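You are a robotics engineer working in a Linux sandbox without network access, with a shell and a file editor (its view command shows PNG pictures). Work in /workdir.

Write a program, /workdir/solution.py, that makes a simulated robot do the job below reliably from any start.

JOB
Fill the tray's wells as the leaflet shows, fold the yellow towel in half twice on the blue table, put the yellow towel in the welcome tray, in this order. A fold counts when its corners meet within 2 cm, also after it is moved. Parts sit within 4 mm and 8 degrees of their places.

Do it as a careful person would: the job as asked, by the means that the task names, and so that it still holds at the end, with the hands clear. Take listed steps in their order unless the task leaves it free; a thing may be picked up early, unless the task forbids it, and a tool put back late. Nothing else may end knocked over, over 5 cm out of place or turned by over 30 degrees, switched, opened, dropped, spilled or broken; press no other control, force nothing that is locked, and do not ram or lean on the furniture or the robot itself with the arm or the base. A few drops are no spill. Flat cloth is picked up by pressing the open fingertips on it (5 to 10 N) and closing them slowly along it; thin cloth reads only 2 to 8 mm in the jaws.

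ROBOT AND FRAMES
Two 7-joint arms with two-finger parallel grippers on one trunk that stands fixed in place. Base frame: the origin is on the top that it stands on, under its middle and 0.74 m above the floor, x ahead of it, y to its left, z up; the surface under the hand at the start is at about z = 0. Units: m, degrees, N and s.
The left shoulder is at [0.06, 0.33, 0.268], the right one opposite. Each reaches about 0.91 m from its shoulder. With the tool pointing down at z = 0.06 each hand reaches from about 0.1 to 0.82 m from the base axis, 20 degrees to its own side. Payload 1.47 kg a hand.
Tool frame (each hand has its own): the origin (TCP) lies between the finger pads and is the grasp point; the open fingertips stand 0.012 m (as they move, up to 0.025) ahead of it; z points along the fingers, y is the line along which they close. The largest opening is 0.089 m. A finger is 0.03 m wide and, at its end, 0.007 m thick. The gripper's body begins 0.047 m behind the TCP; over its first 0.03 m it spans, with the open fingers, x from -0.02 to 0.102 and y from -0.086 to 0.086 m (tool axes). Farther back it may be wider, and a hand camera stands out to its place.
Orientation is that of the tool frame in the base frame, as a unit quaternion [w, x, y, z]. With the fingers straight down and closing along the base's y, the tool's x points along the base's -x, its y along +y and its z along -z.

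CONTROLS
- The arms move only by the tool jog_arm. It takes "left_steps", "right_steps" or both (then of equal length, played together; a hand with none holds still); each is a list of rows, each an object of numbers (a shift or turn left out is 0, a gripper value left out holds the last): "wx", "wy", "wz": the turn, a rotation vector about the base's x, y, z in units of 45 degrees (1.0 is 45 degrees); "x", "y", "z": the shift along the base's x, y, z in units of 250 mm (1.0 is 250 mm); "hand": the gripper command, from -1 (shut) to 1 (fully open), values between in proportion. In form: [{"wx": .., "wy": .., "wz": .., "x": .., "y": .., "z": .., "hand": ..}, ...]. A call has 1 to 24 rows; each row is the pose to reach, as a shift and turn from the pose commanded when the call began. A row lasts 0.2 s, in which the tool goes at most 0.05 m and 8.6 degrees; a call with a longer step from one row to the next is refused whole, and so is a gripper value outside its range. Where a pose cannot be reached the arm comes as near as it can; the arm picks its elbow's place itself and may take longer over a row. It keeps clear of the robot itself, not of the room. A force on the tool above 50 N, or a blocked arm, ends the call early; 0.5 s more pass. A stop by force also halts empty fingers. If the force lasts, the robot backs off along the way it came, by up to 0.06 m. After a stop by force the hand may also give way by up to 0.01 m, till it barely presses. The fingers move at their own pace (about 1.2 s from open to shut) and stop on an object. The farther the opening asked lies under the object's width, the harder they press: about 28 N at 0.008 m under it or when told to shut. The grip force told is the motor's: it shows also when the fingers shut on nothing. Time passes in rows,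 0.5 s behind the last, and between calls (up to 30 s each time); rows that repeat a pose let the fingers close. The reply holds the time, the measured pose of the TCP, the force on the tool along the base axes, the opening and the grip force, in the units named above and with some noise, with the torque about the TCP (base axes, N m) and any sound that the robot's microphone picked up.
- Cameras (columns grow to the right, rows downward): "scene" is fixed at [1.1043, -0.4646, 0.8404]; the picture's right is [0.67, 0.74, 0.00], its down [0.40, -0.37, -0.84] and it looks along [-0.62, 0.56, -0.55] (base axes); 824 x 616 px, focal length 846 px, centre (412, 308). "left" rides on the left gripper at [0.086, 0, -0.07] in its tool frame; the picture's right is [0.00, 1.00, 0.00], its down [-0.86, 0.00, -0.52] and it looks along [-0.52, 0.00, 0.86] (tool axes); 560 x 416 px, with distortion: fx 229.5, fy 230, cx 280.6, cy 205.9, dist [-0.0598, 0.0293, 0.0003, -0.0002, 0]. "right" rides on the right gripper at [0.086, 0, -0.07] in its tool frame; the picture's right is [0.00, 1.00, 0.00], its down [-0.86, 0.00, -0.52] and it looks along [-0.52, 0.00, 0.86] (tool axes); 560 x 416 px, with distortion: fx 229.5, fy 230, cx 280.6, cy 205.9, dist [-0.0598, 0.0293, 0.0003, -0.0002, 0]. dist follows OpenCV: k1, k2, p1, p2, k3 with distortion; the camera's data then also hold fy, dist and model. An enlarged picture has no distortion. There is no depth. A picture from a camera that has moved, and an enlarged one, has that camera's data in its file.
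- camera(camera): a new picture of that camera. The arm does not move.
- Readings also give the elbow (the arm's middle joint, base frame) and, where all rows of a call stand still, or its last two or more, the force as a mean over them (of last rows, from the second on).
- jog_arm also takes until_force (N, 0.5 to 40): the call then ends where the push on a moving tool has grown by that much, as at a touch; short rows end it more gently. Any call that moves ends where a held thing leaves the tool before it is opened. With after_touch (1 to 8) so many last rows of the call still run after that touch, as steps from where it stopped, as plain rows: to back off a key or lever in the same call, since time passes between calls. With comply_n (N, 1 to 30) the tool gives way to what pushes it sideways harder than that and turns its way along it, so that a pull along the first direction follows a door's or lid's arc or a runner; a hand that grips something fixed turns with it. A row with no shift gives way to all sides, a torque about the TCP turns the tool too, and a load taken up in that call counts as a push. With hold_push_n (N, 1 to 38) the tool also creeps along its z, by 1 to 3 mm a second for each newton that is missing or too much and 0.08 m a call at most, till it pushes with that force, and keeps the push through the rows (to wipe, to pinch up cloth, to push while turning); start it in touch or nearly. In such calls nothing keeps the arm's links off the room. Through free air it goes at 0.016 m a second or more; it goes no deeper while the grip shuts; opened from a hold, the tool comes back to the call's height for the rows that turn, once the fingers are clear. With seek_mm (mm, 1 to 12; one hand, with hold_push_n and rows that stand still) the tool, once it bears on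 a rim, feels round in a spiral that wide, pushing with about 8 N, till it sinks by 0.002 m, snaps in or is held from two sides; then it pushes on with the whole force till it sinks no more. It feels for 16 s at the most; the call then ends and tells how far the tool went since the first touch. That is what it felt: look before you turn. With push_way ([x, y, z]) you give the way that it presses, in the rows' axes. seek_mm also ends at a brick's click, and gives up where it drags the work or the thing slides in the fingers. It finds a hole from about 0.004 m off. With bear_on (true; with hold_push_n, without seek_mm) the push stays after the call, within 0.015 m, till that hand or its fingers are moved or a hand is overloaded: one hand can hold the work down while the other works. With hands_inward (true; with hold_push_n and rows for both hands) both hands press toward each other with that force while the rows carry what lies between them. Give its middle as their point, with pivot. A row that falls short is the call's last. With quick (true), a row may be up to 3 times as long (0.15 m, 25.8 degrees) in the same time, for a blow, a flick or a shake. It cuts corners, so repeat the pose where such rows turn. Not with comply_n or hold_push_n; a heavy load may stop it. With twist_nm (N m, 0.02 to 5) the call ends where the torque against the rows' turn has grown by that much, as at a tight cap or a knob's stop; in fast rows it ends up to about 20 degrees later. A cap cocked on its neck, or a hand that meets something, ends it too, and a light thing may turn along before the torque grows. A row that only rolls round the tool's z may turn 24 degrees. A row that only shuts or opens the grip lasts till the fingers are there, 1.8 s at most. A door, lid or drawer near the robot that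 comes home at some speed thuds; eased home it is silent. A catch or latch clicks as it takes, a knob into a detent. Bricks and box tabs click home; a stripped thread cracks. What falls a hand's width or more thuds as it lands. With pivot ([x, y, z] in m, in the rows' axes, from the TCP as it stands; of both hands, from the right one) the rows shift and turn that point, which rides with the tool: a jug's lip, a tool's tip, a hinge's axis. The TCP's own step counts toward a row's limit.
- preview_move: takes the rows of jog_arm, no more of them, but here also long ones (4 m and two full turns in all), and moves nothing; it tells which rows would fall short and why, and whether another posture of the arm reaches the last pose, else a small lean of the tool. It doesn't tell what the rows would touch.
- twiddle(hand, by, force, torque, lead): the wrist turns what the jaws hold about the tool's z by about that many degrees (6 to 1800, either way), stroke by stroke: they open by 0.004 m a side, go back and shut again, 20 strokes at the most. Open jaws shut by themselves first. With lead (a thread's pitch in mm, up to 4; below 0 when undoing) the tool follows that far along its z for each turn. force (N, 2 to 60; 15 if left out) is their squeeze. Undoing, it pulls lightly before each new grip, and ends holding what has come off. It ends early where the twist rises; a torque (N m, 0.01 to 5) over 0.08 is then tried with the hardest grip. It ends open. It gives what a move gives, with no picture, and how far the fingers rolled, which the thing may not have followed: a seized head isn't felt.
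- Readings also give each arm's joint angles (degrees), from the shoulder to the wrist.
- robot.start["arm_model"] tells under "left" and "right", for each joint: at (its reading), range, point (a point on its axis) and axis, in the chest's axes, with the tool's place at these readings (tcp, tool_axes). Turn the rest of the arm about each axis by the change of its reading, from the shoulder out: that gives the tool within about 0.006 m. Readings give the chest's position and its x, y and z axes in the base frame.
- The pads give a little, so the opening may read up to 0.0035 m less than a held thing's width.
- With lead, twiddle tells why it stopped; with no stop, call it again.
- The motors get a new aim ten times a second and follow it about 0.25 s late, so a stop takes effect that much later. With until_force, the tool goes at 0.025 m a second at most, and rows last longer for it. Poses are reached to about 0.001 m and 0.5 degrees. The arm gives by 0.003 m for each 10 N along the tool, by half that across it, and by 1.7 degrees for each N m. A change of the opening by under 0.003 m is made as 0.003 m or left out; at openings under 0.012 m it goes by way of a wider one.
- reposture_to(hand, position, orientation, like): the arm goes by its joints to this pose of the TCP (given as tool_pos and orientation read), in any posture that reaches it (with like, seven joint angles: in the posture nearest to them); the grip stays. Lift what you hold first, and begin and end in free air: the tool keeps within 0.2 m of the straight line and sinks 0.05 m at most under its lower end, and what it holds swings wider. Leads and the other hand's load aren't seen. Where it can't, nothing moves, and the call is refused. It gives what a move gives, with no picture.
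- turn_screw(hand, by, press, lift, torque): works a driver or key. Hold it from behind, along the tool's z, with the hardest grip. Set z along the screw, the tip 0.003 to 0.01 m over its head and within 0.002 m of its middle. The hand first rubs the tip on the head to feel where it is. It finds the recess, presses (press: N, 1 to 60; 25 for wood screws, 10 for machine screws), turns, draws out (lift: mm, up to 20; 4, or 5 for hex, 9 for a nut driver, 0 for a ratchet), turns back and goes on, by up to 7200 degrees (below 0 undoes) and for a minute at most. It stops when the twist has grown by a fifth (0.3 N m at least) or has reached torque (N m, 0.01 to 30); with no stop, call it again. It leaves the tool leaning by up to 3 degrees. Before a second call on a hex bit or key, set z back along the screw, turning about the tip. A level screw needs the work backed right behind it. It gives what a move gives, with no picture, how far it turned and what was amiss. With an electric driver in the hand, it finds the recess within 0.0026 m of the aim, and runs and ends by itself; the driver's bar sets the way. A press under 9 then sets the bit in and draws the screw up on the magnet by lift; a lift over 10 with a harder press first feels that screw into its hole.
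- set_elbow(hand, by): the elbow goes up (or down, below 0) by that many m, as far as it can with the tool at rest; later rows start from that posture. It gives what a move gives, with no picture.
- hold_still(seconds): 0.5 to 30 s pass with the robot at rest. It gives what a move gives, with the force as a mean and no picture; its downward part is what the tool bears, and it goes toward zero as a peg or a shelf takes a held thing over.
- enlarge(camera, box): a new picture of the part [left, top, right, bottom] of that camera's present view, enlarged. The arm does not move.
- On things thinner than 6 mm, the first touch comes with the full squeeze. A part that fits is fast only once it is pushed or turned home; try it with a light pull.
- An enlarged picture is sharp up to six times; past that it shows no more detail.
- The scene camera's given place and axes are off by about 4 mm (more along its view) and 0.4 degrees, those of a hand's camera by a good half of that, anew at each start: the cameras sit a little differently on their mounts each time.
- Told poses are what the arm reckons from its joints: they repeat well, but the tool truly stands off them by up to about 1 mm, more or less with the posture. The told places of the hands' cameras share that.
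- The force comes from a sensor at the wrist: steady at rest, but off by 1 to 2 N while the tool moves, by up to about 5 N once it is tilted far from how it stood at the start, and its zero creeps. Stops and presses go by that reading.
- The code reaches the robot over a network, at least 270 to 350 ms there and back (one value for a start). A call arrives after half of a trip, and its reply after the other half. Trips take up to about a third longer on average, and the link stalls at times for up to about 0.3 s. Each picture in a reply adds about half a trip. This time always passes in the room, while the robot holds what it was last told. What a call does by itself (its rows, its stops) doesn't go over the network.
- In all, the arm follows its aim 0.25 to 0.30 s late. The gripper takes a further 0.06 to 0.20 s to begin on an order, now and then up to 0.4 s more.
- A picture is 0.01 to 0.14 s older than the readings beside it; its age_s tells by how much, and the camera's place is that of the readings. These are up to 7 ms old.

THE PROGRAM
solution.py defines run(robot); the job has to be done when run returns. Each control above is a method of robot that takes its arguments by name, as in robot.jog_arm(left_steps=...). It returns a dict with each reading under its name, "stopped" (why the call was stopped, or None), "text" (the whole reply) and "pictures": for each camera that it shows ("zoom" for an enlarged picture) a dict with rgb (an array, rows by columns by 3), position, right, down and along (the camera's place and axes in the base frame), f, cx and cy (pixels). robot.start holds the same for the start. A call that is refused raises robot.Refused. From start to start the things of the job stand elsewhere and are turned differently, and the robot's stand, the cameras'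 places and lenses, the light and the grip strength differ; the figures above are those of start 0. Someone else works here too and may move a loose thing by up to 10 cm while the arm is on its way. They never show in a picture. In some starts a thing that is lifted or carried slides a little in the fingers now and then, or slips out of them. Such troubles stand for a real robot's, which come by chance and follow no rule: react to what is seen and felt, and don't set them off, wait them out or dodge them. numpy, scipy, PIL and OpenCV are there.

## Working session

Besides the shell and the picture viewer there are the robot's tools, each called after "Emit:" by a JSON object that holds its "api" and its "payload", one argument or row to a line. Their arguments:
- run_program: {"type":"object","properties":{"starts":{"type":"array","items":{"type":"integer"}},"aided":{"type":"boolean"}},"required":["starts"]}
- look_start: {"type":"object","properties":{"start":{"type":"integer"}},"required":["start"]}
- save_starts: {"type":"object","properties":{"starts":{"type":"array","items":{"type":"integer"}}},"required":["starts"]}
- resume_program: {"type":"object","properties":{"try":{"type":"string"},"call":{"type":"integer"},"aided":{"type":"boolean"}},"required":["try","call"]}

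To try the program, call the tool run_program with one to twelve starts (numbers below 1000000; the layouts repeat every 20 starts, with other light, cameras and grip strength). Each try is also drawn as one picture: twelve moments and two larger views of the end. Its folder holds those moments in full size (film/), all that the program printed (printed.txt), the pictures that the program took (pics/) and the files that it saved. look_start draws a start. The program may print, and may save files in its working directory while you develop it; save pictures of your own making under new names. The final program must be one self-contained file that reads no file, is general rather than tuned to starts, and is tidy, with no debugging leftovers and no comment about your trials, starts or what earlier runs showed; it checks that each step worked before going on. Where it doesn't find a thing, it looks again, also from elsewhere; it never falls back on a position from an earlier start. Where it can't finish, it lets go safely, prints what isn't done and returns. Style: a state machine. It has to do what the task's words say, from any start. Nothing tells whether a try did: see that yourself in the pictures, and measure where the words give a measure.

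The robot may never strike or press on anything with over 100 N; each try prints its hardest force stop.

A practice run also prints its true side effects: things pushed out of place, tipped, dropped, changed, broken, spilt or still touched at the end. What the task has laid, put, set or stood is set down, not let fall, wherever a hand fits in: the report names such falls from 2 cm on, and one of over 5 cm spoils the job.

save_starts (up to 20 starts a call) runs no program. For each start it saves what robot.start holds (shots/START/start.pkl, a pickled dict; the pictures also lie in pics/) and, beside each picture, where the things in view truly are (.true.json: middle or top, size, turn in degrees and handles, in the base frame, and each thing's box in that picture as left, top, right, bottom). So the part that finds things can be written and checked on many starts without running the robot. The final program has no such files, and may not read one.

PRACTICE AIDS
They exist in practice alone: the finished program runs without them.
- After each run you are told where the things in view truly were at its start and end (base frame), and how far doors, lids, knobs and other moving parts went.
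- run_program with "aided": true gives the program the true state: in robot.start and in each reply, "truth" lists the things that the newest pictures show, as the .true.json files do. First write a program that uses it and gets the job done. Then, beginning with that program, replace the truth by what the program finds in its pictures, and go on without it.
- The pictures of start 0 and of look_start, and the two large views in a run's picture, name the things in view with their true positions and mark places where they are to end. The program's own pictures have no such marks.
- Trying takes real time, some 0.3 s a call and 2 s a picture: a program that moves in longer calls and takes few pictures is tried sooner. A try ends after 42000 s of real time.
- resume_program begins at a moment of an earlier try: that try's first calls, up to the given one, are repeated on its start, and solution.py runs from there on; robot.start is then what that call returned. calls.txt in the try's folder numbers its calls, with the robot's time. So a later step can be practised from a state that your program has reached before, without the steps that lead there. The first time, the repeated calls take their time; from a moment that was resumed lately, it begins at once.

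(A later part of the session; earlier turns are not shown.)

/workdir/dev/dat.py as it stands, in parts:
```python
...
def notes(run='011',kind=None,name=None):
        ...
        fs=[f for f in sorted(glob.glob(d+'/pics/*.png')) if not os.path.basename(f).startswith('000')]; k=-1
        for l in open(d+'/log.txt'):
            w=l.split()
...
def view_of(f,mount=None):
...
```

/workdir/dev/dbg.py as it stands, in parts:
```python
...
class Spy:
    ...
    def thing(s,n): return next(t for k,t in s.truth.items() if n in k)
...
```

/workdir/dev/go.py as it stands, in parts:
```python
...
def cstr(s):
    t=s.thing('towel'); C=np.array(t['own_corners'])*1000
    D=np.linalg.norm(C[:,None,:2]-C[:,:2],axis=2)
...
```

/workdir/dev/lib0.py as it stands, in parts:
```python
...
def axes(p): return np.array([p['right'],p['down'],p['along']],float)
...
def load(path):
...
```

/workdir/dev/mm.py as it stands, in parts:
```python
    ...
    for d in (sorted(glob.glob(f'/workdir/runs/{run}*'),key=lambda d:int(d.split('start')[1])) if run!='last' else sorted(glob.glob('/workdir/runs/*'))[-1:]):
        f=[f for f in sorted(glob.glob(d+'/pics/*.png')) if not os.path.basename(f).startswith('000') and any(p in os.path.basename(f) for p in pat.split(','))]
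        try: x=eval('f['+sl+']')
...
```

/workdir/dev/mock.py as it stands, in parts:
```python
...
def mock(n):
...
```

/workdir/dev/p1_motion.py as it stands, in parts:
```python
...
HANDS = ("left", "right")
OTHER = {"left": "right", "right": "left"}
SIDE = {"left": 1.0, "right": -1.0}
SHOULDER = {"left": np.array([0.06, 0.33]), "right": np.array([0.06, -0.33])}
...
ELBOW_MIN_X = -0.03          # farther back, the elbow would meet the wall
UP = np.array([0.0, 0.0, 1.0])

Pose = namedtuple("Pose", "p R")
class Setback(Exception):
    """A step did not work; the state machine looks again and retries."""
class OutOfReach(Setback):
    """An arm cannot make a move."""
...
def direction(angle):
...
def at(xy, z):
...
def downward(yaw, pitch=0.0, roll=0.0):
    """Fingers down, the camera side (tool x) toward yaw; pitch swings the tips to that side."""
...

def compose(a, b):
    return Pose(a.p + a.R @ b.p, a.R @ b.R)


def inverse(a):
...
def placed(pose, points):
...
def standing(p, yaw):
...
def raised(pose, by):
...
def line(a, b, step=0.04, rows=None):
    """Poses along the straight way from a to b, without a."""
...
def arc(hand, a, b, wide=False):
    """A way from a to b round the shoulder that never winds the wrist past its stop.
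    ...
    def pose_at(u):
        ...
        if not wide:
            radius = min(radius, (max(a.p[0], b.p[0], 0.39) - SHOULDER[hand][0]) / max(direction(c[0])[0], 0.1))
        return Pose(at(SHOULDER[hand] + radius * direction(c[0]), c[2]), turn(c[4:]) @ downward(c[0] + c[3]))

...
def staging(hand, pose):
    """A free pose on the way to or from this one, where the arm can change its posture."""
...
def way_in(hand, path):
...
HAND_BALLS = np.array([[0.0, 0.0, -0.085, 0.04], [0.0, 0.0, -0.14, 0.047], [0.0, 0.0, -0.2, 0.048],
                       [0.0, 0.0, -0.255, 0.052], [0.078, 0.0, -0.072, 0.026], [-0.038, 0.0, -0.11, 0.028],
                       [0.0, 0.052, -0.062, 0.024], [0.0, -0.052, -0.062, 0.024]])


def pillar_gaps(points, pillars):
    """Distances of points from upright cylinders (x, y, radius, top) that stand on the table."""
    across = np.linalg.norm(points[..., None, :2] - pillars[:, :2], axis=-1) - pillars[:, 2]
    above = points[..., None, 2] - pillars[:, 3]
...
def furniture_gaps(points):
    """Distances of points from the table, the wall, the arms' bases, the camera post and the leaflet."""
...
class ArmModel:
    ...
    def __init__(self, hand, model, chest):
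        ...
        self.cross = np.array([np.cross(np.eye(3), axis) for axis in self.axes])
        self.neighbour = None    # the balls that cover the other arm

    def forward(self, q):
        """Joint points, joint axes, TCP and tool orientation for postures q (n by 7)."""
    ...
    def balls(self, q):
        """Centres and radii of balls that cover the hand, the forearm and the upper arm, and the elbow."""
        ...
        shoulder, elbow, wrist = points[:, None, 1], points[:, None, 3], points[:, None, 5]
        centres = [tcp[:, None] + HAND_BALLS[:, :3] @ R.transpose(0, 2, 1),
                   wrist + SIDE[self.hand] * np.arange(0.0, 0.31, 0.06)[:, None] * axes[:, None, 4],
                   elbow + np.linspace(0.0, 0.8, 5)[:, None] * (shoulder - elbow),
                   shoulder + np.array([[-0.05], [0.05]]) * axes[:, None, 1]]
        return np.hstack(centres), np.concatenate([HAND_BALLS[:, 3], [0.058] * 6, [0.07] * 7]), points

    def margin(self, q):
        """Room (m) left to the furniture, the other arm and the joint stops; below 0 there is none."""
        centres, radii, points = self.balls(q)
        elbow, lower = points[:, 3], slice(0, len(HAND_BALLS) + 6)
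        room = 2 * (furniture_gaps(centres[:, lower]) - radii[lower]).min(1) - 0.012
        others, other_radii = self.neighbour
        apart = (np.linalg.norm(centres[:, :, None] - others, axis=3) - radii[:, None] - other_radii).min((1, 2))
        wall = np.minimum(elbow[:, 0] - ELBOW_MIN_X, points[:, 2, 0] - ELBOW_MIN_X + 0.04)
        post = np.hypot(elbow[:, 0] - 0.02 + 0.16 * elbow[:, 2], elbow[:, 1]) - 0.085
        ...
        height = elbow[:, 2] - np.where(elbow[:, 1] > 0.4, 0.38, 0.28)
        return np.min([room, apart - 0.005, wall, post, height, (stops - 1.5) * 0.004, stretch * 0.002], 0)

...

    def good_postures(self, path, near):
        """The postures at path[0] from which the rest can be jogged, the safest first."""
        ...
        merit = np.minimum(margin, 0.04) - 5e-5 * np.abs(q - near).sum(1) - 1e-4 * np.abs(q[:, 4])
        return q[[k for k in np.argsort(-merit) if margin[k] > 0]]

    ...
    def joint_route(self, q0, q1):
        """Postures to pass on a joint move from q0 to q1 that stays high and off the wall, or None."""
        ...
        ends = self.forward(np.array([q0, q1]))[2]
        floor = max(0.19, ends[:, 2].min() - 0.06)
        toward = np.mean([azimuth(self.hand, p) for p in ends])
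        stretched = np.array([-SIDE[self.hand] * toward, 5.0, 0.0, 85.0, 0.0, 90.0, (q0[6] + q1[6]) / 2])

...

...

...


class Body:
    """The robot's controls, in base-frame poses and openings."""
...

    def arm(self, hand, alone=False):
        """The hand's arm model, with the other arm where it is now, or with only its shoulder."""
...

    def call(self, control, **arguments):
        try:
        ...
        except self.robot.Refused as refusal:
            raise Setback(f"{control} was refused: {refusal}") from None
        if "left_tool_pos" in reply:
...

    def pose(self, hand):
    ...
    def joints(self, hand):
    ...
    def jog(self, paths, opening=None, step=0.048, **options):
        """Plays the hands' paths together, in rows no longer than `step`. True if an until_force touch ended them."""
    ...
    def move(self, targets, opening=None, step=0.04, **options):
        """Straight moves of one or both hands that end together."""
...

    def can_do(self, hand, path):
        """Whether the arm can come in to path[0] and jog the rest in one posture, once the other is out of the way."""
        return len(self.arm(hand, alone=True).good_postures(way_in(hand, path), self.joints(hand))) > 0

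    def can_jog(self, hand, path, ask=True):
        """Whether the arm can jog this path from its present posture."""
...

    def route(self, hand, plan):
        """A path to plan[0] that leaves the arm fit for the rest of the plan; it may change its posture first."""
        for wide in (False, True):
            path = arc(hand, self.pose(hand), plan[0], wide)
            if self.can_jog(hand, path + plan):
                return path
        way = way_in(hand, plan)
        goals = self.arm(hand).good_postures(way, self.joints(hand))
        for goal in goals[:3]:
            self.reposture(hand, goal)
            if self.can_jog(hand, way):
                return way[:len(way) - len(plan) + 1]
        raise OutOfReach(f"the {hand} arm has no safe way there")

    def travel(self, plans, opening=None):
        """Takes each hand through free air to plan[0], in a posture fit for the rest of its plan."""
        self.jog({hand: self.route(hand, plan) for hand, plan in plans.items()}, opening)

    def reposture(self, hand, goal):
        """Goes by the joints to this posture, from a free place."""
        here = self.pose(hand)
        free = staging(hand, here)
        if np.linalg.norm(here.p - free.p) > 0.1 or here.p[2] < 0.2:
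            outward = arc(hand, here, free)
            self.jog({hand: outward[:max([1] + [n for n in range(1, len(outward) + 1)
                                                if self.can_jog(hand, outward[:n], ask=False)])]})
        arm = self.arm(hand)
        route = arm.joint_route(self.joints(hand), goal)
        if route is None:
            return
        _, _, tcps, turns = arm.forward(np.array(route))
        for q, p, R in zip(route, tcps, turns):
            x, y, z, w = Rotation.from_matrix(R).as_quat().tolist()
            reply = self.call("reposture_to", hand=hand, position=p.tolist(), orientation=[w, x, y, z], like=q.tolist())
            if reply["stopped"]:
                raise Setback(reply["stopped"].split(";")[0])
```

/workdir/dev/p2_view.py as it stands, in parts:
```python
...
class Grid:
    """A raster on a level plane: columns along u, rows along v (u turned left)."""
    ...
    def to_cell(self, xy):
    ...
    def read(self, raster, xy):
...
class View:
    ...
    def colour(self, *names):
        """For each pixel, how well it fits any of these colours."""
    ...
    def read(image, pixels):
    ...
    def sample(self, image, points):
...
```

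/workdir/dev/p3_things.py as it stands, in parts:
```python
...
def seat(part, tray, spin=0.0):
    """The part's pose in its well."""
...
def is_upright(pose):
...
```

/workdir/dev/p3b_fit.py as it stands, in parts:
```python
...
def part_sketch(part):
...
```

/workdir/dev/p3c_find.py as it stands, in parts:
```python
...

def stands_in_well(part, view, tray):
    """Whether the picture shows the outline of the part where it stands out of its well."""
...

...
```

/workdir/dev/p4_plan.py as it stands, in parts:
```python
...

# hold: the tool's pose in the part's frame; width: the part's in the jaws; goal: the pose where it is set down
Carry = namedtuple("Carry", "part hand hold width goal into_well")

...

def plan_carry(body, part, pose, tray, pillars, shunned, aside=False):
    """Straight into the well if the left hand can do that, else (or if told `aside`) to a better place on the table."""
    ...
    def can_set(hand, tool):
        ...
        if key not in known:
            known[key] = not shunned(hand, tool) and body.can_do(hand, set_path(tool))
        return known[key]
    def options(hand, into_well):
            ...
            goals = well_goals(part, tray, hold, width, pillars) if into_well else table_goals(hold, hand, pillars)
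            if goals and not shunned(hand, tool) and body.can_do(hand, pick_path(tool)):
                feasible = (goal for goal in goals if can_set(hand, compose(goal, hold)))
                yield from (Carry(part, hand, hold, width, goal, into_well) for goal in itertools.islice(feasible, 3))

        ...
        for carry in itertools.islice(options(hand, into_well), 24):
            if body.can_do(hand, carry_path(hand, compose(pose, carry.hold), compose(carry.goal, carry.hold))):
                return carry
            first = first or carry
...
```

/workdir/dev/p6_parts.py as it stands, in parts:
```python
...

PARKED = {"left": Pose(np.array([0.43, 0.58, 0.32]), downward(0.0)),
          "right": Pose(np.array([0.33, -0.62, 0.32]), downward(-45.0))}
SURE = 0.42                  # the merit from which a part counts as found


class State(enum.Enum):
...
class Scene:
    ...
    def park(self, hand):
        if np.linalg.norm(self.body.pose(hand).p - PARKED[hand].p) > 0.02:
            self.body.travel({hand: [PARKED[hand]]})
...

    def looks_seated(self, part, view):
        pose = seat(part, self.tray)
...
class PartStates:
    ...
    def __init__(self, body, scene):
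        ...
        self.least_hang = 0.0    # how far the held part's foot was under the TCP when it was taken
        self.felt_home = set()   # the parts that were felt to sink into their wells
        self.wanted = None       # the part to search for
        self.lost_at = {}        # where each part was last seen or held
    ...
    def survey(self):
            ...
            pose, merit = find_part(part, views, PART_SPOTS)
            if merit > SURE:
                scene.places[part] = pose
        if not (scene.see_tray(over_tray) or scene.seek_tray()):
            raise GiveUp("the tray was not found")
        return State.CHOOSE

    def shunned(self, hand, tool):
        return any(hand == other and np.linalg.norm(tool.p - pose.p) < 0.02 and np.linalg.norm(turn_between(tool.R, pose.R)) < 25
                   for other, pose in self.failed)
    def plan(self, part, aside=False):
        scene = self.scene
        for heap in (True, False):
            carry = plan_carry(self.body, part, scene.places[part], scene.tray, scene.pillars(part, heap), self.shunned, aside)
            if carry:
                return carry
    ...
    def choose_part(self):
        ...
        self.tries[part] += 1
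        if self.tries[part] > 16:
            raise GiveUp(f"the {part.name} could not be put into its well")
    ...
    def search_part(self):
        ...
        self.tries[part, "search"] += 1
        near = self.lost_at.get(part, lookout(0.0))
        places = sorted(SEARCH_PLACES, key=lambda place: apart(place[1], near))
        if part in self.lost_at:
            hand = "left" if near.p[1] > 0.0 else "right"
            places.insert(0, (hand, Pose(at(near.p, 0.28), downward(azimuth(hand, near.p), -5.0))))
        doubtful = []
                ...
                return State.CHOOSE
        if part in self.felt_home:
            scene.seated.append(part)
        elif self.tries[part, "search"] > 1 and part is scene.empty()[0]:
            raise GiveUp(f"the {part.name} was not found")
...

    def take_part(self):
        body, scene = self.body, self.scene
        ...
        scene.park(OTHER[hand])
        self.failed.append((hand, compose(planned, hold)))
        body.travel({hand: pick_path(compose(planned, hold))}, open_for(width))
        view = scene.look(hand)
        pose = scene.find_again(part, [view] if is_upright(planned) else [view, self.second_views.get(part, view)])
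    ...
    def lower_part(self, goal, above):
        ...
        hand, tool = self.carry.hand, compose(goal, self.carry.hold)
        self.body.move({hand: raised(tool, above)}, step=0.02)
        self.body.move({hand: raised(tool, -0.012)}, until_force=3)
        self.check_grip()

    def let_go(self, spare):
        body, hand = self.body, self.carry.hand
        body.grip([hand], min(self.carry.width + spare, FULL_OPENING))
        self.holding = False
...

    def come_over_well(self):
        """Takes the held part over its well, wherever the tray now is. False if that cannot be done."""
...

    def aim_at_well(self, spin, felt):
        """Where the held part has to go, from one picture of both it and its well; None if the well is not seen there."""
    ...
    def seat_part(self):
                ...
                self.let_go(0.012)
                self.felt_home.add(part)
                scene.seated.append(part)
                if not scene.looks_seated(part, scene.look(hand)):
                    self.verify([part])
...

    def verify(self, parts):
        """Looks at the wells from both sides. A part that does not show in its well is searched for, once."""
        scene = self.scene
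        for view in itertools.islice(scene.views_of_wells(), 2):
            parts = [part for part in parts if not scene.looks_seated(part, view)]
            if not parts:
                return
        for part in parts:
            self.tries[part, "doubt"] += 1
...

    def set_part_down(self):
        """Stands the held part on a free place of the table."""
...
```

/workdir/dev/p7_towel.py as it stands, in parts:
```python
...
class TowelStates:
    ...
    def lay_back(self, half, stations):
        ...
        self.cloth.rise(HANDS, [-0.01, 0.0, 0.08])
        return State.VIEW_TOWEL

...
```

```bash
cd /workdir/dev; mkdir -p bak; cp p*.py bak/; python3 - <<'E'
import re
s=open('p1_motion.py').read()
s=s.replace('''                       [0.0, 0.052, -0.062, 0.024], [0.0, -0.052, -0.062, 0.024]])

''','''                       [0.0, 0.052, -0.062, 0.024], [0.0, -0.052, -0.062, 0.024]])
FINGER_BALLS = np.array([[0.0, 0.038, -0.013, 0.03], [0.0, -0.038, -0.013, 0.03]])
# The cylinders round the arms' bases that the robot keeps its hands out of.
GUARDS = np.array([[*SHOULDER[hand], 0.078, 0.32] for hand in HANDS])

''')
s=s.replace('''        self.neighbour = None    # the balls that cover the other arm
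''','''        self.neighbour = None    # the balls that cover the other arm
        self.leeway = 0.0        # how much nearer than usual the hand may come to the robot itself
''')
s=s.replace('''        centres = [tcp[:, None] + HAND_BALLS[:, :3] @ R.transpose(0, 2, 1),
                   wrist + SIDE[self.hand] * np.arange(0.0, 0.31, 0.06)[:, None] * axes[:, None, 4],
                   elbow + np.linspace(0.0, 0.8, 5)[:, None] * (shoulder - elbow),
                   shoulder + np.array([[-0.05], [0.05]]) * axes[:, None, 1]]
        return np.hstack(centres), np.concatenate([HAND_BALLS[:, 3], [0.058] * 6, [0.07] * 7]), points
''','''        hand = np.vstack([FINGER_BALLS, HAND_BALLS])
        centres = [tcp[:, None] + hand[:, :3] @ R.transpose(0, 2, 1),
                   wrist + SIDE[self.hand] * np.arange(0.0, 0.31, 0.06)[:, None] * axes[:, None, 4],
                   elbow + np.linspace(0.0, 0.8, 5)[:, None] * (shoulder - elbow),
                   shoulder + np.array([[-0.07], [0.07]]) * axes[:, None, 1]]
        return np.hstack(centres), np.concatenate([hand[:, 3], [0.058] * 6, [0.08] * 5, [0.05] * 2]), points
''')
s=s.replace('''        elbow, lower = points[:, 3], slice(0, len(HAND_BALLS) + 6)
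        room = 2 * (furniture_gaps(centres[:, lower]) - radii[lower]).min(1) - 0.012
        others, other_radii = self.neighbour
        apart = (np.linalg.norm(centres[:, :, None] - others, axis=3) - radii[:, None] - other_radii).min((1, 2))
''','''        elbow, hand, lower = points[:, 3], slice(0, 10), slice(2, 16)
        room = 2 * (furniture_gaps(centres[:, lower]) - radii[lower]).min(1) - 0.012
        others, other_radii = self.neighbour
        apart = (np.linalg.norm(centres[:, :, None] - others, axis=3) - radii[:, None] - other_radii).min((1, 2))
        guard = np.minimum((pillar_gaps(centres[:, hand], GUARDS) - radii[hand]).min(1), apart - 0.025) + self.leeway
''')
s=s.replace("return np.min([room, apart - 0.005, wall,","return np.min([room, guard, wall,")
open('p1_motion.py','w').write(s)
E
cat > t41.py <<'E'
from t37 import *
M=[]
for d in B:
    arm=b.arms[d['hand']]; c,r,_=b.arms[OTHER[d['hand']]].balls(d['qo'][None]); arm.neighbour=c[0],r
    centres,radii,points=arm.balls(d['qb'][None]); hand,lower=slice(0,10),slice(2,16)
    room = (furniture_gaps(centres[:, lower]) - radii[lower]).min(1) - 0.006
    apart = (np.linalg.norm(centres[:, :, None] - c[0], axis=3) - radii[:, None] - r).min((1, 2))
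    M.append((str(d['kind']),min(room[0],(pillar_gaps(centres[:, hand], GUARDS) - radii[hand]).min(),apart[0]-0.025),arm.margin(d['qb'][None])[0]))
for k in('own','other','post'): print(k,(np.percentile([m[1] for m in M if m[0]==k],[5,25,50,75,90,95,99])*1000).round(),np.mean([m[2]>0 for m in M if m[0]==k]))
E
python3 t41.py
```

```text
own [-71. -27. -12.  -5.   1.   4.  20.] 0.09181636726546906
other [-25. -16. -11.  -5.  -0.   4.   6.] 0.08831908831908832
post [-39. -19.  -8.  -2.   5.  11.  27.] 0.11059907834101383
```

```bash
cd /workdir/dev; python3 - <<'E'
s=open('p4_plan.py').read()
s=s.replace('''def plan_carry(body''','''def plan_carry(body''')
open('p4_plan.py','w').write(s)
E
cat > t42.py <<'E'
from mock import *
from multiprocessing import Pool
def truth(n):
    T={}
    for f in sorted(glob.glob(f'/workdir/shots/{n}/pics/*.true.json'))+sorted(glob.glob(f'/workdir/shots/{n}/*.true.json')):
        for t in (lambda j:j if isinstance(j,list) else next(v for v in j.values() if isinstance(v,list)))(json.load(open(f))): T[t['name']]=t
    for d in glob.glob(f'/workdir/runs/0[13][017]_start{n}'):
        for f in sorted(glob.glob(d+'/pics/*.true.json'))[:3]:
            for t in json.load(open(f)): T.setdefault(t['name'],t)
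    return T
def setup(n):
    m,job=mock(n); T=truth(n); sc=job.scene; sc.seated=[]; job.stage=job.parts
    for p in PARTS:
        t=next((t for k,t in T.items() if p.name in k),None)
        if t: sc.places[p]=standing(at(t['centre'],0),t['yaw'])
    return m,job
def work(n):
    m,job=setup(n); sc,b,P=job.scene,job.body,job.parts; out=[]
    b.travel({'left':[lookout(0.22)],'right':[PARKED['right']]})
    for p in PARTS:
        if p not in sc.places: out.append('?'); sc.seated.append(p); continue
        for _ in range(3):
            t0=time.time(); c=P.plan(p); dt=time.time()-t0
            if c is None: out.append(f'{p.name[:3]}:NONE{sc.places[p].p[:2]}'); break
            take,put=compose(sc.places[p],c.hold),compose(c.goal,c.hold); path=carry_path(c.hand,take,put); whole=b.can_do(c.hand,path); m.log=[]
            try:
                sc.park(OTHER[c.hand]); b.travel({c.hand:path if whole else pick_path(take)}); b.jog({c.hand:pick_path(take)}); m.log.append('|')
                b.travel({c.hand:set_path(put)}); b.jog({c.hand:set_path(put)}); b.move({c.hand:over(put,0.03)}); e=''
            except Setback as x: e=str(x)
            out.append(f"{p.name[:3]}{c.hand[0]}{'' if c.into_well else '>T'}{'' if whole else '!'}({dt:.0f}s {''.join(x for x in m.log if x!='j')}{e})")
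            if c.into_well: break
            sc.places[p]=c.goal
        sc.places.pop(p); sc.seated.append(p)
    return f'{n} '+' '.join(out)
if __name__=='__main__':
    for r in Pool(2).imap(work,[int(a) for a in sys.argv[1:]] or range(20)): print(r,flush=True)
E
time python3 t42.py
```

```text
0 tuml(0s |) shal(0s |) gell(1s R|) lotl(0s |) soal(0s |)
1 tuml!(2s R|R) shal(1s R|) gell(0s |) lotl(0s |) soal(0s |)
2 tuml!(3s |R) shal(1s |) gell(0s |) lotl(0s the left arm has no safe way there) soal(0s R|)
3 tuml!(1s R|R) shal(0s |) gell(2s |) lotl(0s RR|) soal(0s |)
4 tuml(0s R|) shal(0s the left arm has no safe way there) gell(0s R|) lotl(0s R|) soal!(1s R|R)
5 tuml(0s R|) shal(0s |) gell(0s |) lotl(0s |) soal(0s |)
6 tuml(0s |) shal(0s R|) gell(0s |) lotl(0s |) soal(0s |)
7 tuml(0s R|) shal(0s |) gell(0s |) lotl(0s |) soal(0s |)
8 tuml(0s |) shal(0s R|) gell(0s R|) lotl!(2s R|RR) soal(0s |)multiprocessing.pool.RemoteTraceback: 
"""
Traceback (most recent call last):
  File "/workdir/dev/t42.py", line 19, in work
    b.travel({'left':[lookout(0.22)],'right':[PARKED['right']]})
    ~~~~~~~~^^^^^^^^^^^^^^^^^^^^^^^^^^^^^^^^^^^^^^^^^^^^^^^^^^^^
  File "/workdir/dev/p1_motion.py", line 440, in travel
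    self.jog({hand: self.route(hand, plan) for hand, plan in plans.items()}, opening)
                    ~~~~~~~~~~^^^^^^^^^^^^
  File "/workdir/dev/p1_motion.py", line 436, in route
    raise OutOfReach(f"the {hand} arm has no safe way there")
p1_motion.OutOfReach: the left arm has no safe way there
"""

The above exception was the direct cause of the following exception:

Traceback (most recent call last):
  File "/workdir/dev/t42.py", line 36, in <module>
    for r in Pool(2).imap(work,[int(a) for a in sys.argv[1:]] or range(20)): print(r,flush=True)
             ~~~~~~~~~~~~^^^^^^^^^^^^^^^^^^^^^^^^^^^^^^^^^^^^^^^^^^^^^^^^^^
p1_motion.OutOfReach: the left arm has no safe way there

real	0m21.323s
user	0m38.888s
sys	0m0.190s
```

```bash
cd /workdir/dev; cat > t43.py <<'E'
from t42 import *
import p1_motion
orig=Body.route
def route(self,hand,plan):
    try: return orig(self,hand,plan)
    except OutOfReach:
        arm=self.arm(hand); way=way_in(hand,plan); q=self.joints(hand); G=arm.good_postures(way,q); Ga=self.arm(hand,alone=True).good_postures(way,q); arm=self.arm(hand)
        print(hand,'at',self.pose(hand).p.round(2),q.round(),'m',arm.margin(q[None]).round(3),'other',self.pose(OTHER[hand]).p.round(2),self.joints(OTHER[hand]).round(),'goals',len(G),len(Ga),[arm.joint_route(q,g) is not None for g in G[:3]],plan[0].p.round(2))
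        if len(G): print(G[0].round(), arm.margin(np.linspace(q,G[0],9)).round(3))
        raise
Body.route=route
for n in sys.argv[1:]:
    try: print(work(int(n)))
    except Setback as e: print(n,e)
E
python3 t43.py 2 4 9
```

```text
left at [0.28 0.48 0.15] [-89. -56.  52. 159.  44.  70. -73.] m [0.082] other [ 0.33 -0.62  0.32] [-15. -18. -27. 118.  -8.  78.   6.] goals 0 6 [] [ 0.19 -0.31  0.14]
2 tuml!(2s |R) shal(1s |) gell(0s |) lotl(0s the left arm has no safe way there) soal(0s R|)
left at [0.25 0.75 0.17] [ -3.   7. -64. 123.   7.  54. 172.] m [0.008] other [ 0.33 -0.62  0.32] [ -7. -20. -34. 118. -11.  79.   8.] goals 1 1 [False] [0.47 0.17 0.14]
[-68. -39.  72. 117.  38.  80. -37.] [0.008 0.112 0.101 0.081 0.063 0.051 0.046 0.05  0.062]
4 tuml(0s R|) shal(0s the left arm has no safe way there) gell(0s R|) lotl(0s R|) soal!(1s R|R)
left at [0.42 0.47 0.33] [-57. -22.  29. 119.  11.  81. 149.] m [0.069] other [0.46 0.07 0.28] [  42.   17.    4.   88.   -1.   76. -134.] goals 0 9 [] [0.43 0.22 0.32]
9 the left arm has no safe way there
```

```bash
cd /workdir/dev; python3 - <<'E'
s=open('p1_motion.py').read()
s=s.replace('''        self.leeway = 0.0        # how much nearer than usual the hand may come to the robot itself
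''','')
s=s.replace('''apart - 0.025) + self.leeway
''','''apart - 0.025)
''')
s=s.replace("return np.min([room, guard, wall,","return np.min([room, AMPLE + 0.4 * guard, wall,")
s=s.replace('''UP = np.array([0.0, 0.0, 1.0])
''','''AMPLE = 0.008                # the margin of a posture that is sure to work
UP = np.array([0.0, 0.0, 1.0])
''')
s=s.replace('''    def good_postures(self, path, near):''','''    def good_postures(self, path, near, spare=0.0):''')
s=s.replace("return q[[k for k in np.argsort(-merit) if margin[k] > 0]]","return q[[k for k in np.argsort(-merit) if margin[k] > spare]]")
s=s.replace("        floor = max(0.19, ends[:, 2].min() - 0.06)\n","        floor = max(min(0.19, ends[0, 2] - 0.005), ends[:, 2].min() - 0.06)\n")
a=s.index('    def arm(self, hand, alone=False):'); b=s.index('    def call(self')
s=s[:a]+'''    def is_parked(self, hand):
        return np.linalg.norm(self.pose(hand).p - PARKED[hand].p) < 0.02

    def arm(self, hand, alone=False):
        """The hand's arm model, with the other arm where it is now. Of an arm that will move, only the shoulder counts."""
        centres, radii, _ = self.arms[OTHER[hand]].balls(self.joints(OTHER[hand])[None])
        will_move = self.side_by_side or (alone and not self.is_parked(OTHER[hand]))
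        some = slice(-2, None) if will_move else slice(None)
        self.arms[hand].neighbour = centres[0, some], radii[some]
        return self.arms[hand]

'''+s[b:]
s=s.replace('''    def can_do(self, hand, path):''','''    def can_do(self, hand, path, spare=AMPLE):''')
s=s.replace("good_postures(way_in(hand, path), self.joints(hand))) > 0","good_postures(way_in(hand, path), self.joints(hand), spare)) > 0")
a=s.index('    def route(self, hand, plan):'); 
s=s[:a]+'''    def route(self, hand, plan):
        """A path to plan[0] that leaves the arm fit for the rest of the plan; it may change its posture first."""
        for wide in (False, True):
            path = arc(hand, self.pose(hand), plan[0], wide)
            if self.can_jog(hand, path + plan):
                return path
        way, tried = way_in(hand, plan), []
        for goal in self.arm(hand).good_postures(way, self.joints(hand)):
            if len(tried) < 4 and all(np.abs(goal - other).max() > 25.0 for other in tried):
                tried.append(goal)
                if self.reposture(hand, goal) and self.can_jog(hand, way):
                    return way[:len(way) - len(plan) + 1]
        raise OutOfReach(f"the {hand} arm has no safe way there")

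    def travel(self, plans, opening=None):
        """Takes each hand through free air to plan[0], in a posture fit for the rest of its plan."""
        self.jog({hand: self.route(hand, plan) for hand, plan in plans.items()}, opening)

    def come_clear(self, hand):
        """Jogs toward a free place, as far as the present posture allows."""
        here = self.pose(hand)
        free = staging(hand, here)
        if np.linalg.norm(here.p - free.p) < 0.1 and here.p[2] > 0.2:
            return
        above = Pose(at(here.p, free.p[2]), here.R)
        ways = [arc(hand, here, free), line(here, above) + arc(hand, above, free)]
        parts = [way[:n] for way in ways for n in range(1, len(way) + 1) if self.can_jog(hand, way[:n], ask=False)]
        if parts:
            self.jog({hand: max(parts, key=lambda part: 3 * part[-1].p[2] - np.linalg.norm(part[-1].p - free.p))})

    def reposture(self, hand, goal):
        """Goes by the joints to this posture, from a free place. True if it got there."""
        self.come_clear(hand)
        arm = self.arm(hand)
        route, splits = arm.joint_route(self.joints(hand), goal), 3
        if route is None:
            return False
        while route:
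            _, _, (p,), (R,) = arm.forward(route[0][None])
            x, y, z, w = Rotation.from_matrix(R).as_quat().tolist()
            try:
                reply = self.call("reposture_to", hand=hand, position=p.tolist(), orientation=[w, x, y, z], like=route[0].tolist())
            except OutOfReach:
                if not splits:
                    return False
                route, splits = [(self.joints(hand) + route[0]) / 2] + route, splits - 1
                continue
            if reply["stopped"]:
                raise Setback(reply["stopped"].split(";")[0])
            route.pop(0)
        return True
'''
s=s.replace('raise Setback(f"{control} was refused','raise OutOfReach(f"{control} was refused')
s=s.replace('''def compose(a, b):''','''PARKED = {"left": Pose(np.array([0.43, 0.58, 0.32]), downward(0.0)),
          "right": Pose(np.array([0.33, -0.62, 0.32]), downward(-45.0))}


def compose(a, b):''')
s=s.replace('''            radius = min(radius, (max(a.p[0], b.p[0], 0.39) - SHOULDER[hand][0]) / max(direction(c[0])[0], 0.1))
''','''            front = max(0.41, a.p[0] - swing * u / 200.0, b.p[0] - swing * (1 - u) / 200.0)
            radius = min(radius, (front - SHOULDER[hand][0]) / max(direction(c[0])[0], 0.1))
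''')
open('p1_motion.py','w').write(s)

s=open('p6_parts.py').read()
s=s.replace('''PARKED = {"left": Pose(np.array([0.43, 0.58, 0.32]), downward(0.0)),
          "right": Pose(np.array([0.33, -0.62, 0.32]), downward(-45.0))}
''','')
s=s.replace("        if np.linalg.norm(self.body.pose(hand).p - PARKED[hand].p) > 0.02:","        if not self.body.is_parked(hand):")
open('p6_parts.py','w').write(s)

s=open('p4_plan.py').read()
s=s.replace('''# hold: the tool's pose in the part's frame; width: the part's in the jaws; goal: the pose where it is set down
Carry = namedtuple("Carry", "part hand hold width goal into_well")''','''# hold: the tool's pose in the part's frame; width: the part's in the jaws; goal: the pose where it is set down;
# direct: whether the arm can keep one posture all the way
Carry = namedtuple("Carry", "part hand hold width goal into_well direct")''')
s=s.replace("def plan_carry(body, part, pose, tray, pillars, shunned, aside=False):","def plan_carry(body, part, pose, tray, pillars, shunned, spare, aside=False):")
s=s.replace("body.can_do(hand, set_path(tool))","body.can_do(hand, set_path(tool), spare)").replace("body.can_do(hand, pick_path(tool))","body.can_do(hand, pick_path(tool), spare)")
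s=s.replace("Carry(part, hand, hold, width, goal, into_well) for","Carry(part, hand, hold, width, goal, into_well, False) for")
s=s.replace('''compose(carry.goal, carry.hold))):
                return carry''','''compose(carry.goal, carry.hold)), spare):
                return carry._replace(direct=True)''')
open('p4_plan.py','w').write(s)

s=open('p6_parts.py').read()
s=s.replace('''        for heap in (True, False):
            carry = plan_carry(self.body, part, scene.places[part], scene.tray, scene.pillars(part, heap), self.shunned, aside)
''','''        for heap, spare in ((True, AMPLE), (True, 0.0), (False, 0.0)):
            carry = plan_carry(self.body, part, scene.places[part], scene.tray, scene.pillars(part, heap), self.shunned, spare, aside)
''')
s=s.replace('''        self.failed.append((hand, compose(planned, hold)))
        body.travel({hand: pick_path(compose(planned, hold))}, open_for(width))
''','''        self.failed.append((hand, compose(planned, hold)))
        self.come_over_part(compose(planned, hold))
''')
s=s.replace('''    def take_part(self):''','''    def come_over_part(self, tool):
        """Goes over the part, if possible in a posture that lasts for the whole carry."""
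        carry = self.carry
        if carry.direct:
            try:
                return self.body.travel({carry.hand: carry_path(carry.hand, tool, compose(carry.goal, carry.hold))},
                                        open_for(carry.width))
            except OutOfReach:
                pass
        return self.body.travel({carry.hand: pick_path(tool)}, open_for(carry.width))

    def take_part(self):''')
open('p6_parts.py','w').write(s)
s=open('t42.py').read()
s=s.replace("    b.travel({'left':[lookout(0.22)]","    b.travel({'left': [PARKED['left']], 'right': [lookout(-0.12)]}); b.travel({'left':[lookout(0.22)]")
s=s.replace("whole=b.can_do(c.hand,path)","whole=c.direct")
open('t42.py','w').write(s)
E
time python3 t42.py
```

```text
0 tuml(0s |) shal(0s |) gell(1s R|) lotl(0s |) soal(0s |)
1 tuml!(2s R|R) shal(1s R|) gell(0s |) lotl(0s |) soal(0s |)
2 tuml(3s R|) shal(4s R|) gell(0s |) lotl(1s |) soal(0s |)
3 tuml!(2s R|R) shal(0s |) gell(1s R|) lotl(0s |) soal(0s |)
4 tuml(0s R|) shal(0s RR|) gell(0s R|) lotl(0s R|) soal!(1s R|R)
5 tuml(0s R|) shal(0s |) gell(0s |) lotl(0s |) soal(0s |)
6 tuml(0s |) shal(0s R|) gell(0s |) lotl(0s |) soal(0s |)
7 tuml(0s R|) shal(0s |) gell(0s |) lotl(0s |) soal(0s |)
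8 tuml(0s |) shal(0s R|) gell(0s |) lotl!(3s R|RR) soal!(1s R|R)
9 tuml(0s |) shal(0s R|) gell(0s R|) lotl>T(6s |) lotl(1s |) soal(0s |)
10 tuml(0s |) shal(1s |) gell(0s |) lotl(2s RR|) soal(0s |)
11 tuml!(4s R|R) shar>T(2s |) shal(0s |) gell(0s |) lotl(0s |) soal(0s R|)
12 tuml(0s |) shal(0s |) gell!(3s R|R) lotl(0s R|) soal!(0s |R)
13 tuml(0s |) shal(0s |) gell(0s |) lotl(0s |) soal(0s R|)
14 tuml(0s |) shal!(2s R|R) gell(2s R|) lotl(0s R|) soal(0s |)
15 tuml(0s |) shal(0s R|) gell(0s |) lotl(0s |) soal(0s |)
16 tuml(1s |) shal(0s |) gell(0s |) lotl(0s |) soal(0s |)
17 tuml!(2s R|R) shal(1s |) gell!(3s R|R) lotl(3s |) soal(0s R|)
18 tuml(0s |) shal(0s |) gell(0s |) lotl!(2s R|R) soal(0s |)
19 tuml(0s |) shal(0s |) gell(0s RR|) lotl(0s R|) soal(0s |)
real	0m54.707s
user	1m38.084s
sys	0m0.353s
```

```bash
cd /workdir/dev; cat > t35.py <<'E'
from dat import *
R=pickle.load(open('seated.pkl','rb'))
for th in(0.6,0.65,0.7):
  rule=lambda e,r,o,d:e>max(th,r+0.1)
  print(th,[(p.name,*[round(float(np.mean([rule(*r[4:8]) for r in R if r[2]==p.name and r[3]==l and r[8]<0.3])),2) for l in(1,0,2)]) for p in PARTS])
E
python3 t35.py; python3 - <<'E'
s=open('p3c_find.py').read()
a=s.index('def stands_in_well')
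s=s[:a]+'''def well_shows(part, view, tray):
    """What the picture shows in the part's well: "part", "nothing", or None if it does not tell."""
    def outside_well(view, pose):
        points, normals = part_sketch(part)(view, pose)
        shown = (points[:, 2] > WELL_TOP) & (view.sample(view.colour("black"), placed(pose, points)) < 0.5)
        return points[shown], normals[shown]

    trays = [Pose(tray.p + 0.003 * at(way, 0.0), tray.R) for way in ([0, 0], [1, 0], [-1, 0], [0, 1], [0, -1])]
    outline = max(fit_outline([view], outside_well, seat(part, pose), [2, 2, 0.5, 0.5, 0.5, 1], (3, 2, 1))[1] for pose in trays)
    rim = max(fit_outline([view], wells_sketch([part]), pose, [2, 2, 0.5, 0.15, 0.15, 0.3], (3, 2, 1), dark_inside=True)[1]
              for pose in trays)
    return "part" if outline > max(0.62, rim + 0.1) else "nothing" if rim > max(0.65, outline + 0.15) else None
'''
open('p3c_find.py','w').write(s)
s=open('p6_parts.py').read()
a=s.index('    def looks_seated('); b=s.index('# ----',a)
s=s[:a]+'''    def inspect_wells(self, parts):
        """What each of these parts' wells shows, from up to three sides."""
        shown = dict.fromkeys(parts)
        for view in itertools.islice(self.views_of_wells(), 3):
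            for part in parts:
                if shown[part] != "part":
                    shown[part] = well_shows(part, view, self.tray) or shown[part]
            if all(what == "part" for what in shown.values()):
                break
        return shown


'''+s[b:]
s=s.replace('''        self.felt_home = set()   # the parts that were felt to sink into their wells
''','')
s=s.replace('''        if part in self.felt_home:
            scene.seated.append(part)
        elif self.tries''','''        if self.tries''')
s=s.replace('''                if merit > SURE:
                    if is_upright(found) and apart(found, seat(part, scene.tray)) < 0.008 and found.p[2] < 0.016:
                        scene.seated.append(part)
                    else:
                        scene.places[part], self.second_views[part] = found, view
                        self.felt_home.discard(part)
                return merit > SURE
''','''                if merit > SURE:
                    scene.places[part], self.second_views[part] = found, view
                return merit > SURE
''')
s=s.replace('''        near = self.lost_at.get(part, lookout(0.0))
''','''        near = self.lost_at.get(part, lookout(0.0))
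        if apart(near, seat(part, scene.tray)) < 0.06 and scene.inspect_wells([part])[part] == "part":
            scene.seated.append(part)
            return State.CHOOSE
''')
s=s.replace('''                self.felt_home.add(part)
''','')
s=s.replace("                if not scene.looks_seated(part, scene.look(hand)):",'''                if well_shows(part, scene.look(hand), scene.tray) != "part":''')
a=s.index('    def verify(self, parts):'); b=s.index('    def set_part_down')
s=s[:a]+'''    def verify(self, parts):
        """Parts that were felt to sink into their wells are searched for again if a well shows empty."""
        for part, shown in self.scene.inspect_wells(parts).items():
            if shown == "nothing":
                self.scene.seated.remove(part)
                self.lost_at[part] = seat(part, self.scene.tray)

'''+s[b:]
a=s.index('    def come_over_well(self):'); b=s.index('    def aim_at_well')
s=s[:a]+'''    def other_well_goal(self):
        """A pose in the well for the part as it is held now, or None."""
        part, hand, hold, width = self.carry[:4]
        goals = well_goals(part, self.scene.tray, hold, width, self.scene.pillars(part))
        return next((goal for goal in goals if not self.shunned(hand, compose(goal, hold))
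                     and self.body.can_do(hand, set_path(compose(goal, hold)))), None)

    def come_over_well(self):
        """Takes the held part over its well, wherever the tray now is. False if that cannot be done."""
        body, scene = self.body, self.scene
        part, hand = self.carry[:2]
        planned_for, goal = scene.tray, self.carry.goal
        for _ in range(5):
            if goal is None or apart(scene.tray, planned_for) > 0.015:
                planned_for, goal = scene.tray, self.other_well_goal()
                if goal is None:
                    return False
            try:
                body.travel({hand: set_path(compose(goal, self.carry.hold))})
            except OutOfReach:
                self.failed.append((hand, compose(goal, self.carry.hold)))
                goal = None
                continue
            view = self.see_hold()
            if not (scene.see_tray(view, [(part, self.held_pose())]) or scene.seek_tray(lambda: [(part, self.held_pose())])):
                return False
            if apart(scene.tray, planned_for) <= 0.015 and apart(self.held_pose(), goal) < 0.04:
                self.carry = self.carry._replace(goal=compose(scene.tray, compose(inverse(planned_for), goal)))
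                return True
        return False

'''+s[b:]
s=s.replace('''        self.body.move({hand: raised(tool, above)}, step=0.02)
        self.body.move({hand: raised(tool, -0.012)}, until_force=3)
''','''        try:
            self.body.move({hand: raised(tool, above)}, step=0.02)
            self.body.move({hand: raised(tool, -0.012)}, until_force=3)
        except OutOfReach:
            self.failed.append((hand, tool))
            raise
''')
open('p6_parts.py','w').write(s)
E
grep -n "felt_home\|looks_seated\|stands_in" p*.py
```

```text
0.6 [('tumbler', 0.77, 0.0, 0.0), ('shampoo', 0.56, 0.0, 0.04), ('gel', 0.61, 0.0, 0.0), ('lotion', 0.75, 0.0, 0.0), ('soap', 0.87, 0.0, 0.04)]
0.65 [('tumbler', 0.7, 0.0, 0.0), ('shampoo', 0.52, 0.0, 0.0), ('gel', 0.52, 0.0, 0.0), ('lotion', 0.64, 0.0, 0.0), ('soap', 0.87, 0.0, 0.04)]
0.7 [('tumbler', 0.56, 0.0, 0.0), ('shampoo', 0.47, 0.0, 0.0), ('gel', 0.5, 0.0, 0.0), ('lotion', 0.55, 0.0, 0.0), ('soap', 0.87, 0.0, 0.0)]
```

```bash
cd /workdir/dev; for s in 0 2 4 6 7 9 10 13; do echo "== $s: $(grep -E "^[0-9]+ V" ../runs/037_start$s/printed.txt | awk '{printf "%s:%s%s ",$1,$3,$4}')"; done; cat > t44.py <<'E'
from t27 import *
from p7_towel import *
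def overviews(run,s):
    d=f'/workdir/runs/{run}_start{s}'; fs=[f for f in sorted(glob.glob(d+'/pics/*.png')) if not os.path.basename(f).startswith('000')]; k=-1; out=[]; st=None
    for l in open(d+'/log.txt'):
        w=l.split()
        if w[0]=='#': st=w[1]; cur=[]
        if len(w)>2 and w[2] in('camera','enlarge'):
            k+=1
            if w[2]=='camera' and st=='VIEW_TOWEL':
                cur.append(fs[k])
                if len(cur)==2: out.append(cur)
    return out
def top(fl,fr,s,size=(0.56,0.84),cell=0.002):
    g=Grid((0.31,0.03),size,cell); V=[view_of(fl,mounts_for(s)),view_of(fr)]
    a,b=topview(V[0],g,ticks=0),topview(V[1],g,ticks=0); Y=g.points(0)[...,1]; im=np.where((Y>0.0)[...,None],a,b).copy()
    o=Outline(V); t=thing(fr,'towel') or thing(fl,'towel')
    P=lambda p:tuple(int(round(c)) for c in g.to_cell(p))
    for c in o.corners: cv2.circle(im,P(c.p),4,(0,int(255*c.quality),0) if c.quality>0.25 else (0,0,0),1,cv2.LINE_AA)
    H=hanging_pairs(o)
    if H: cv2.line(im,P(H[0][0].p),P(H[0][1].p),(255,0,255),1,cv2.LINE_AA)
    im=np.ascontiguousarray(im.transpose(1,0,2))
    if t:
        for i,c in enumerate(t['own_corners']): cv2.putText(im,str(i),(P(c[:2])[1]-4,P(c[:2])[0]+5),0,0.5,(0,0,255),1,cv2.LINE_AA)
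    cv2.putText(im,f"s{s} {os.path.basename(fl)[:3]} {t and t['lies_open']}",(3,14),0,0.45,(255,255,255),1,cv2.LINE_AA)
    return im
if __name__=='__main__':
    ims=[]
    for a in sys.argv[2:]:
        s,sl=(a.split('/')+[':'])[:2]
        ims+=[top(*p,int(s)) for p in eval(f'overviews(sys.argv[1],int(s))[{sl}]')]
    show(ims,4)
E
python3 t44.py 037 9/:16
```

```text
== 0: 171:o0.25>SPRE 186:o0.60>SPRE 202:o0.63>SPRE 217:o0.61>SPRE 232:o0.65>SPRE 247:o0.60>SPRE 262:o0.56>DRAW 276:o0.66>SPRE 291:o0.64>SPRE 308:o0.77>FIRS 
== 2: 141:o0.26>SPRE 157:o0.46>SPRE 172:o0.44>SPRE 180:o0.44>SPRE 196:o0.56>SPRE 202:o0.56>SPRE 217:o0.40>SPRE 232:o0.44>DRAW 255:o0.46>SPRE 270:o0.55>SPRE 285:o0.67>FIRS 
== 4: 142:o0.25>SPRE 158:o0.51>SPRE 173:o0.72>FIRS 
== 6: 120:o0.26>SPRE 129:o0.26>SPRE 137:o0.26>SPRE 152:o0.56>SPRE 168:o0.75>FIRS 
== 7: 353:o0.26>SPRE 368:o0.53>SPRE 384:o0.60>SPRE 399:o0.60>SPRE 414:o0.57>SPRE 430:o0.37>SPRE 445:o0.49>DRAW 459:o0.47>SPRE 474:o0.62>SPRE 490:o0.55>SPRE 507:o0.79>SPRE 522:o0.80>FIRS 
== 9: 179:o0.26>SPRE 195:o0.54>SPRE 210:o0.36>SPRE 226:o0.25>SPRE 242:strip231,-134,7 257:o0.21>SPRE 272:strip194,-143,3 304:o0.48>SPRE 319:o0.58>SPRE 334:o0.45>SPRE 349:o0.32>SPRE 364:o0.28>SPRE 379:o0.30>SPRE 395:o0.30>DRAW 410:o0.37>SPRE 
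== 10: 123:o0.26>SPRE 138:o0.50>SPRE 154:o0.64>SPRE 169:o0.67>SPRE 184:o0.65>SPRE 199:o0.62>SPRE 214:o0.47>DRAW 228:o0.68>SPRE 243:o0.53>SPRE 260:o0.68>FIRS 
== 13: 133:o0.25>SPRE 148:o0.52>SPRE 164:o0.34>SPRE 181:o0.45>SPRE 196:o0.74>FIRS 
```

View /workdir/view/a.jpg

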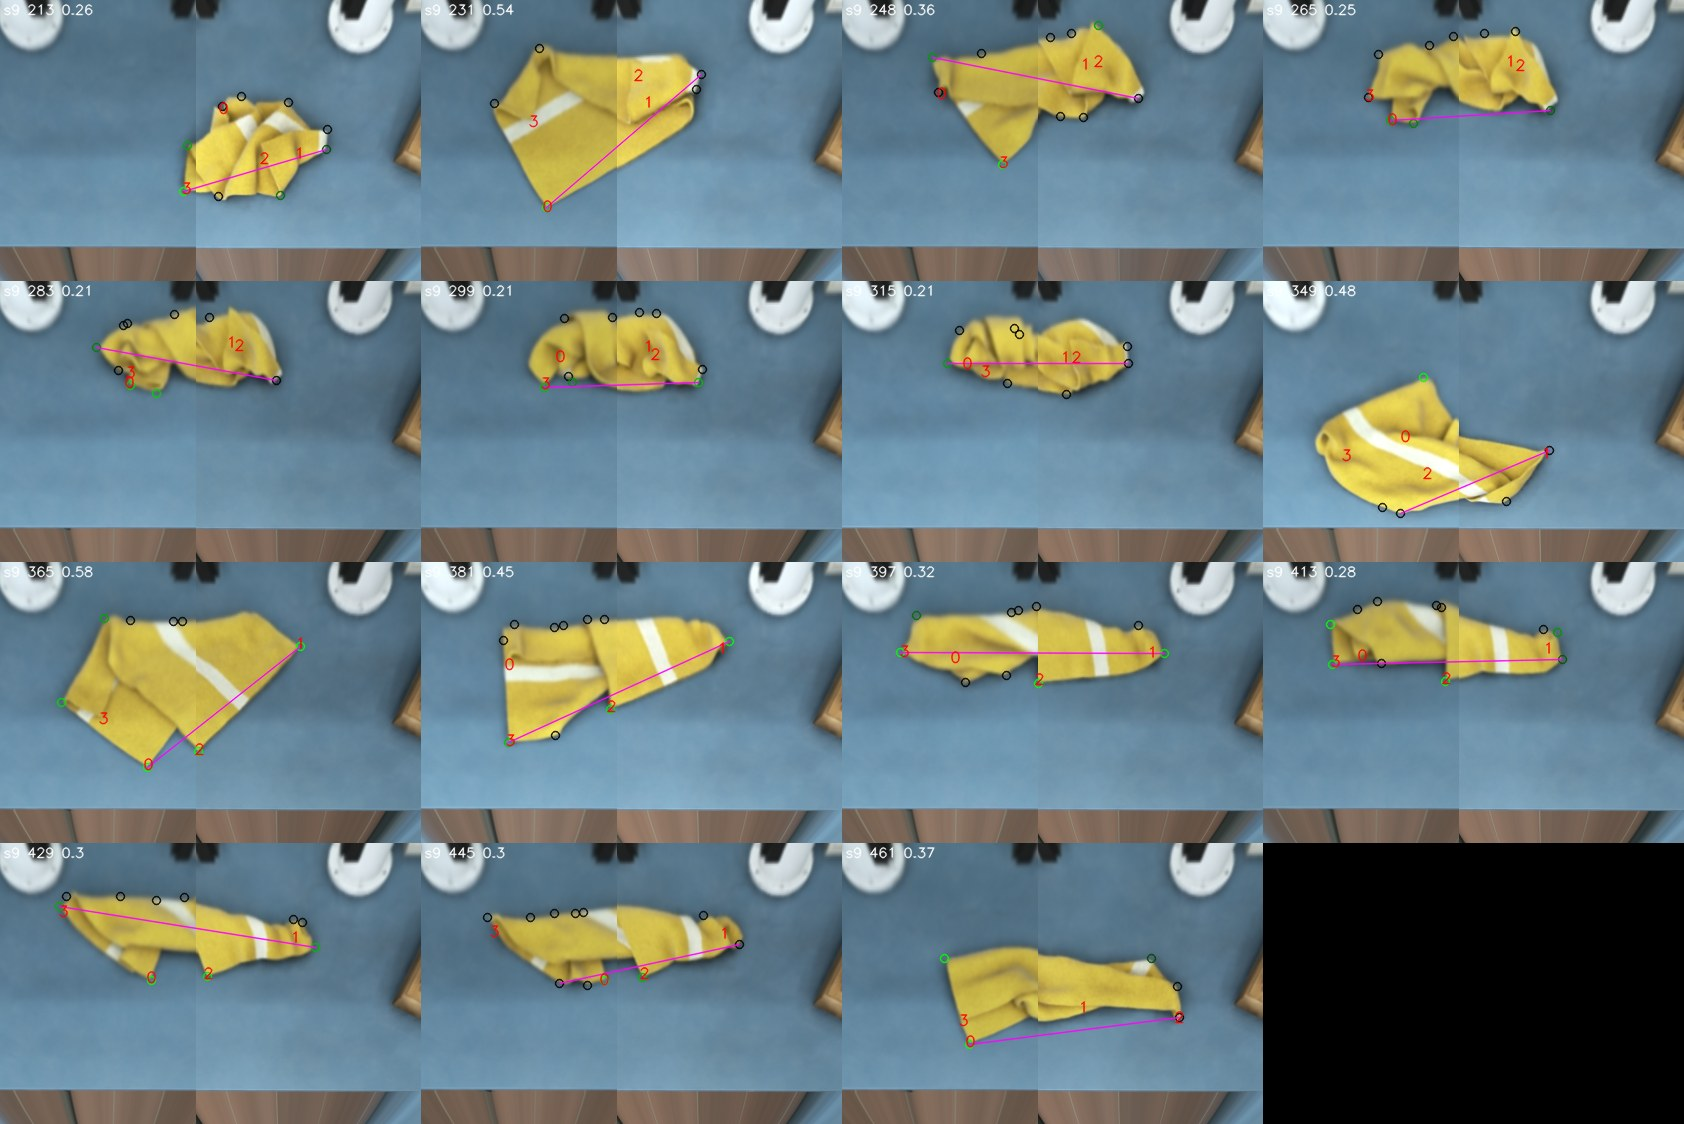

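```bash
cd /workdir/dev; python3 t44.py 037 0/1:10 10/1:10 4/1:
```

```text
(no output)
```

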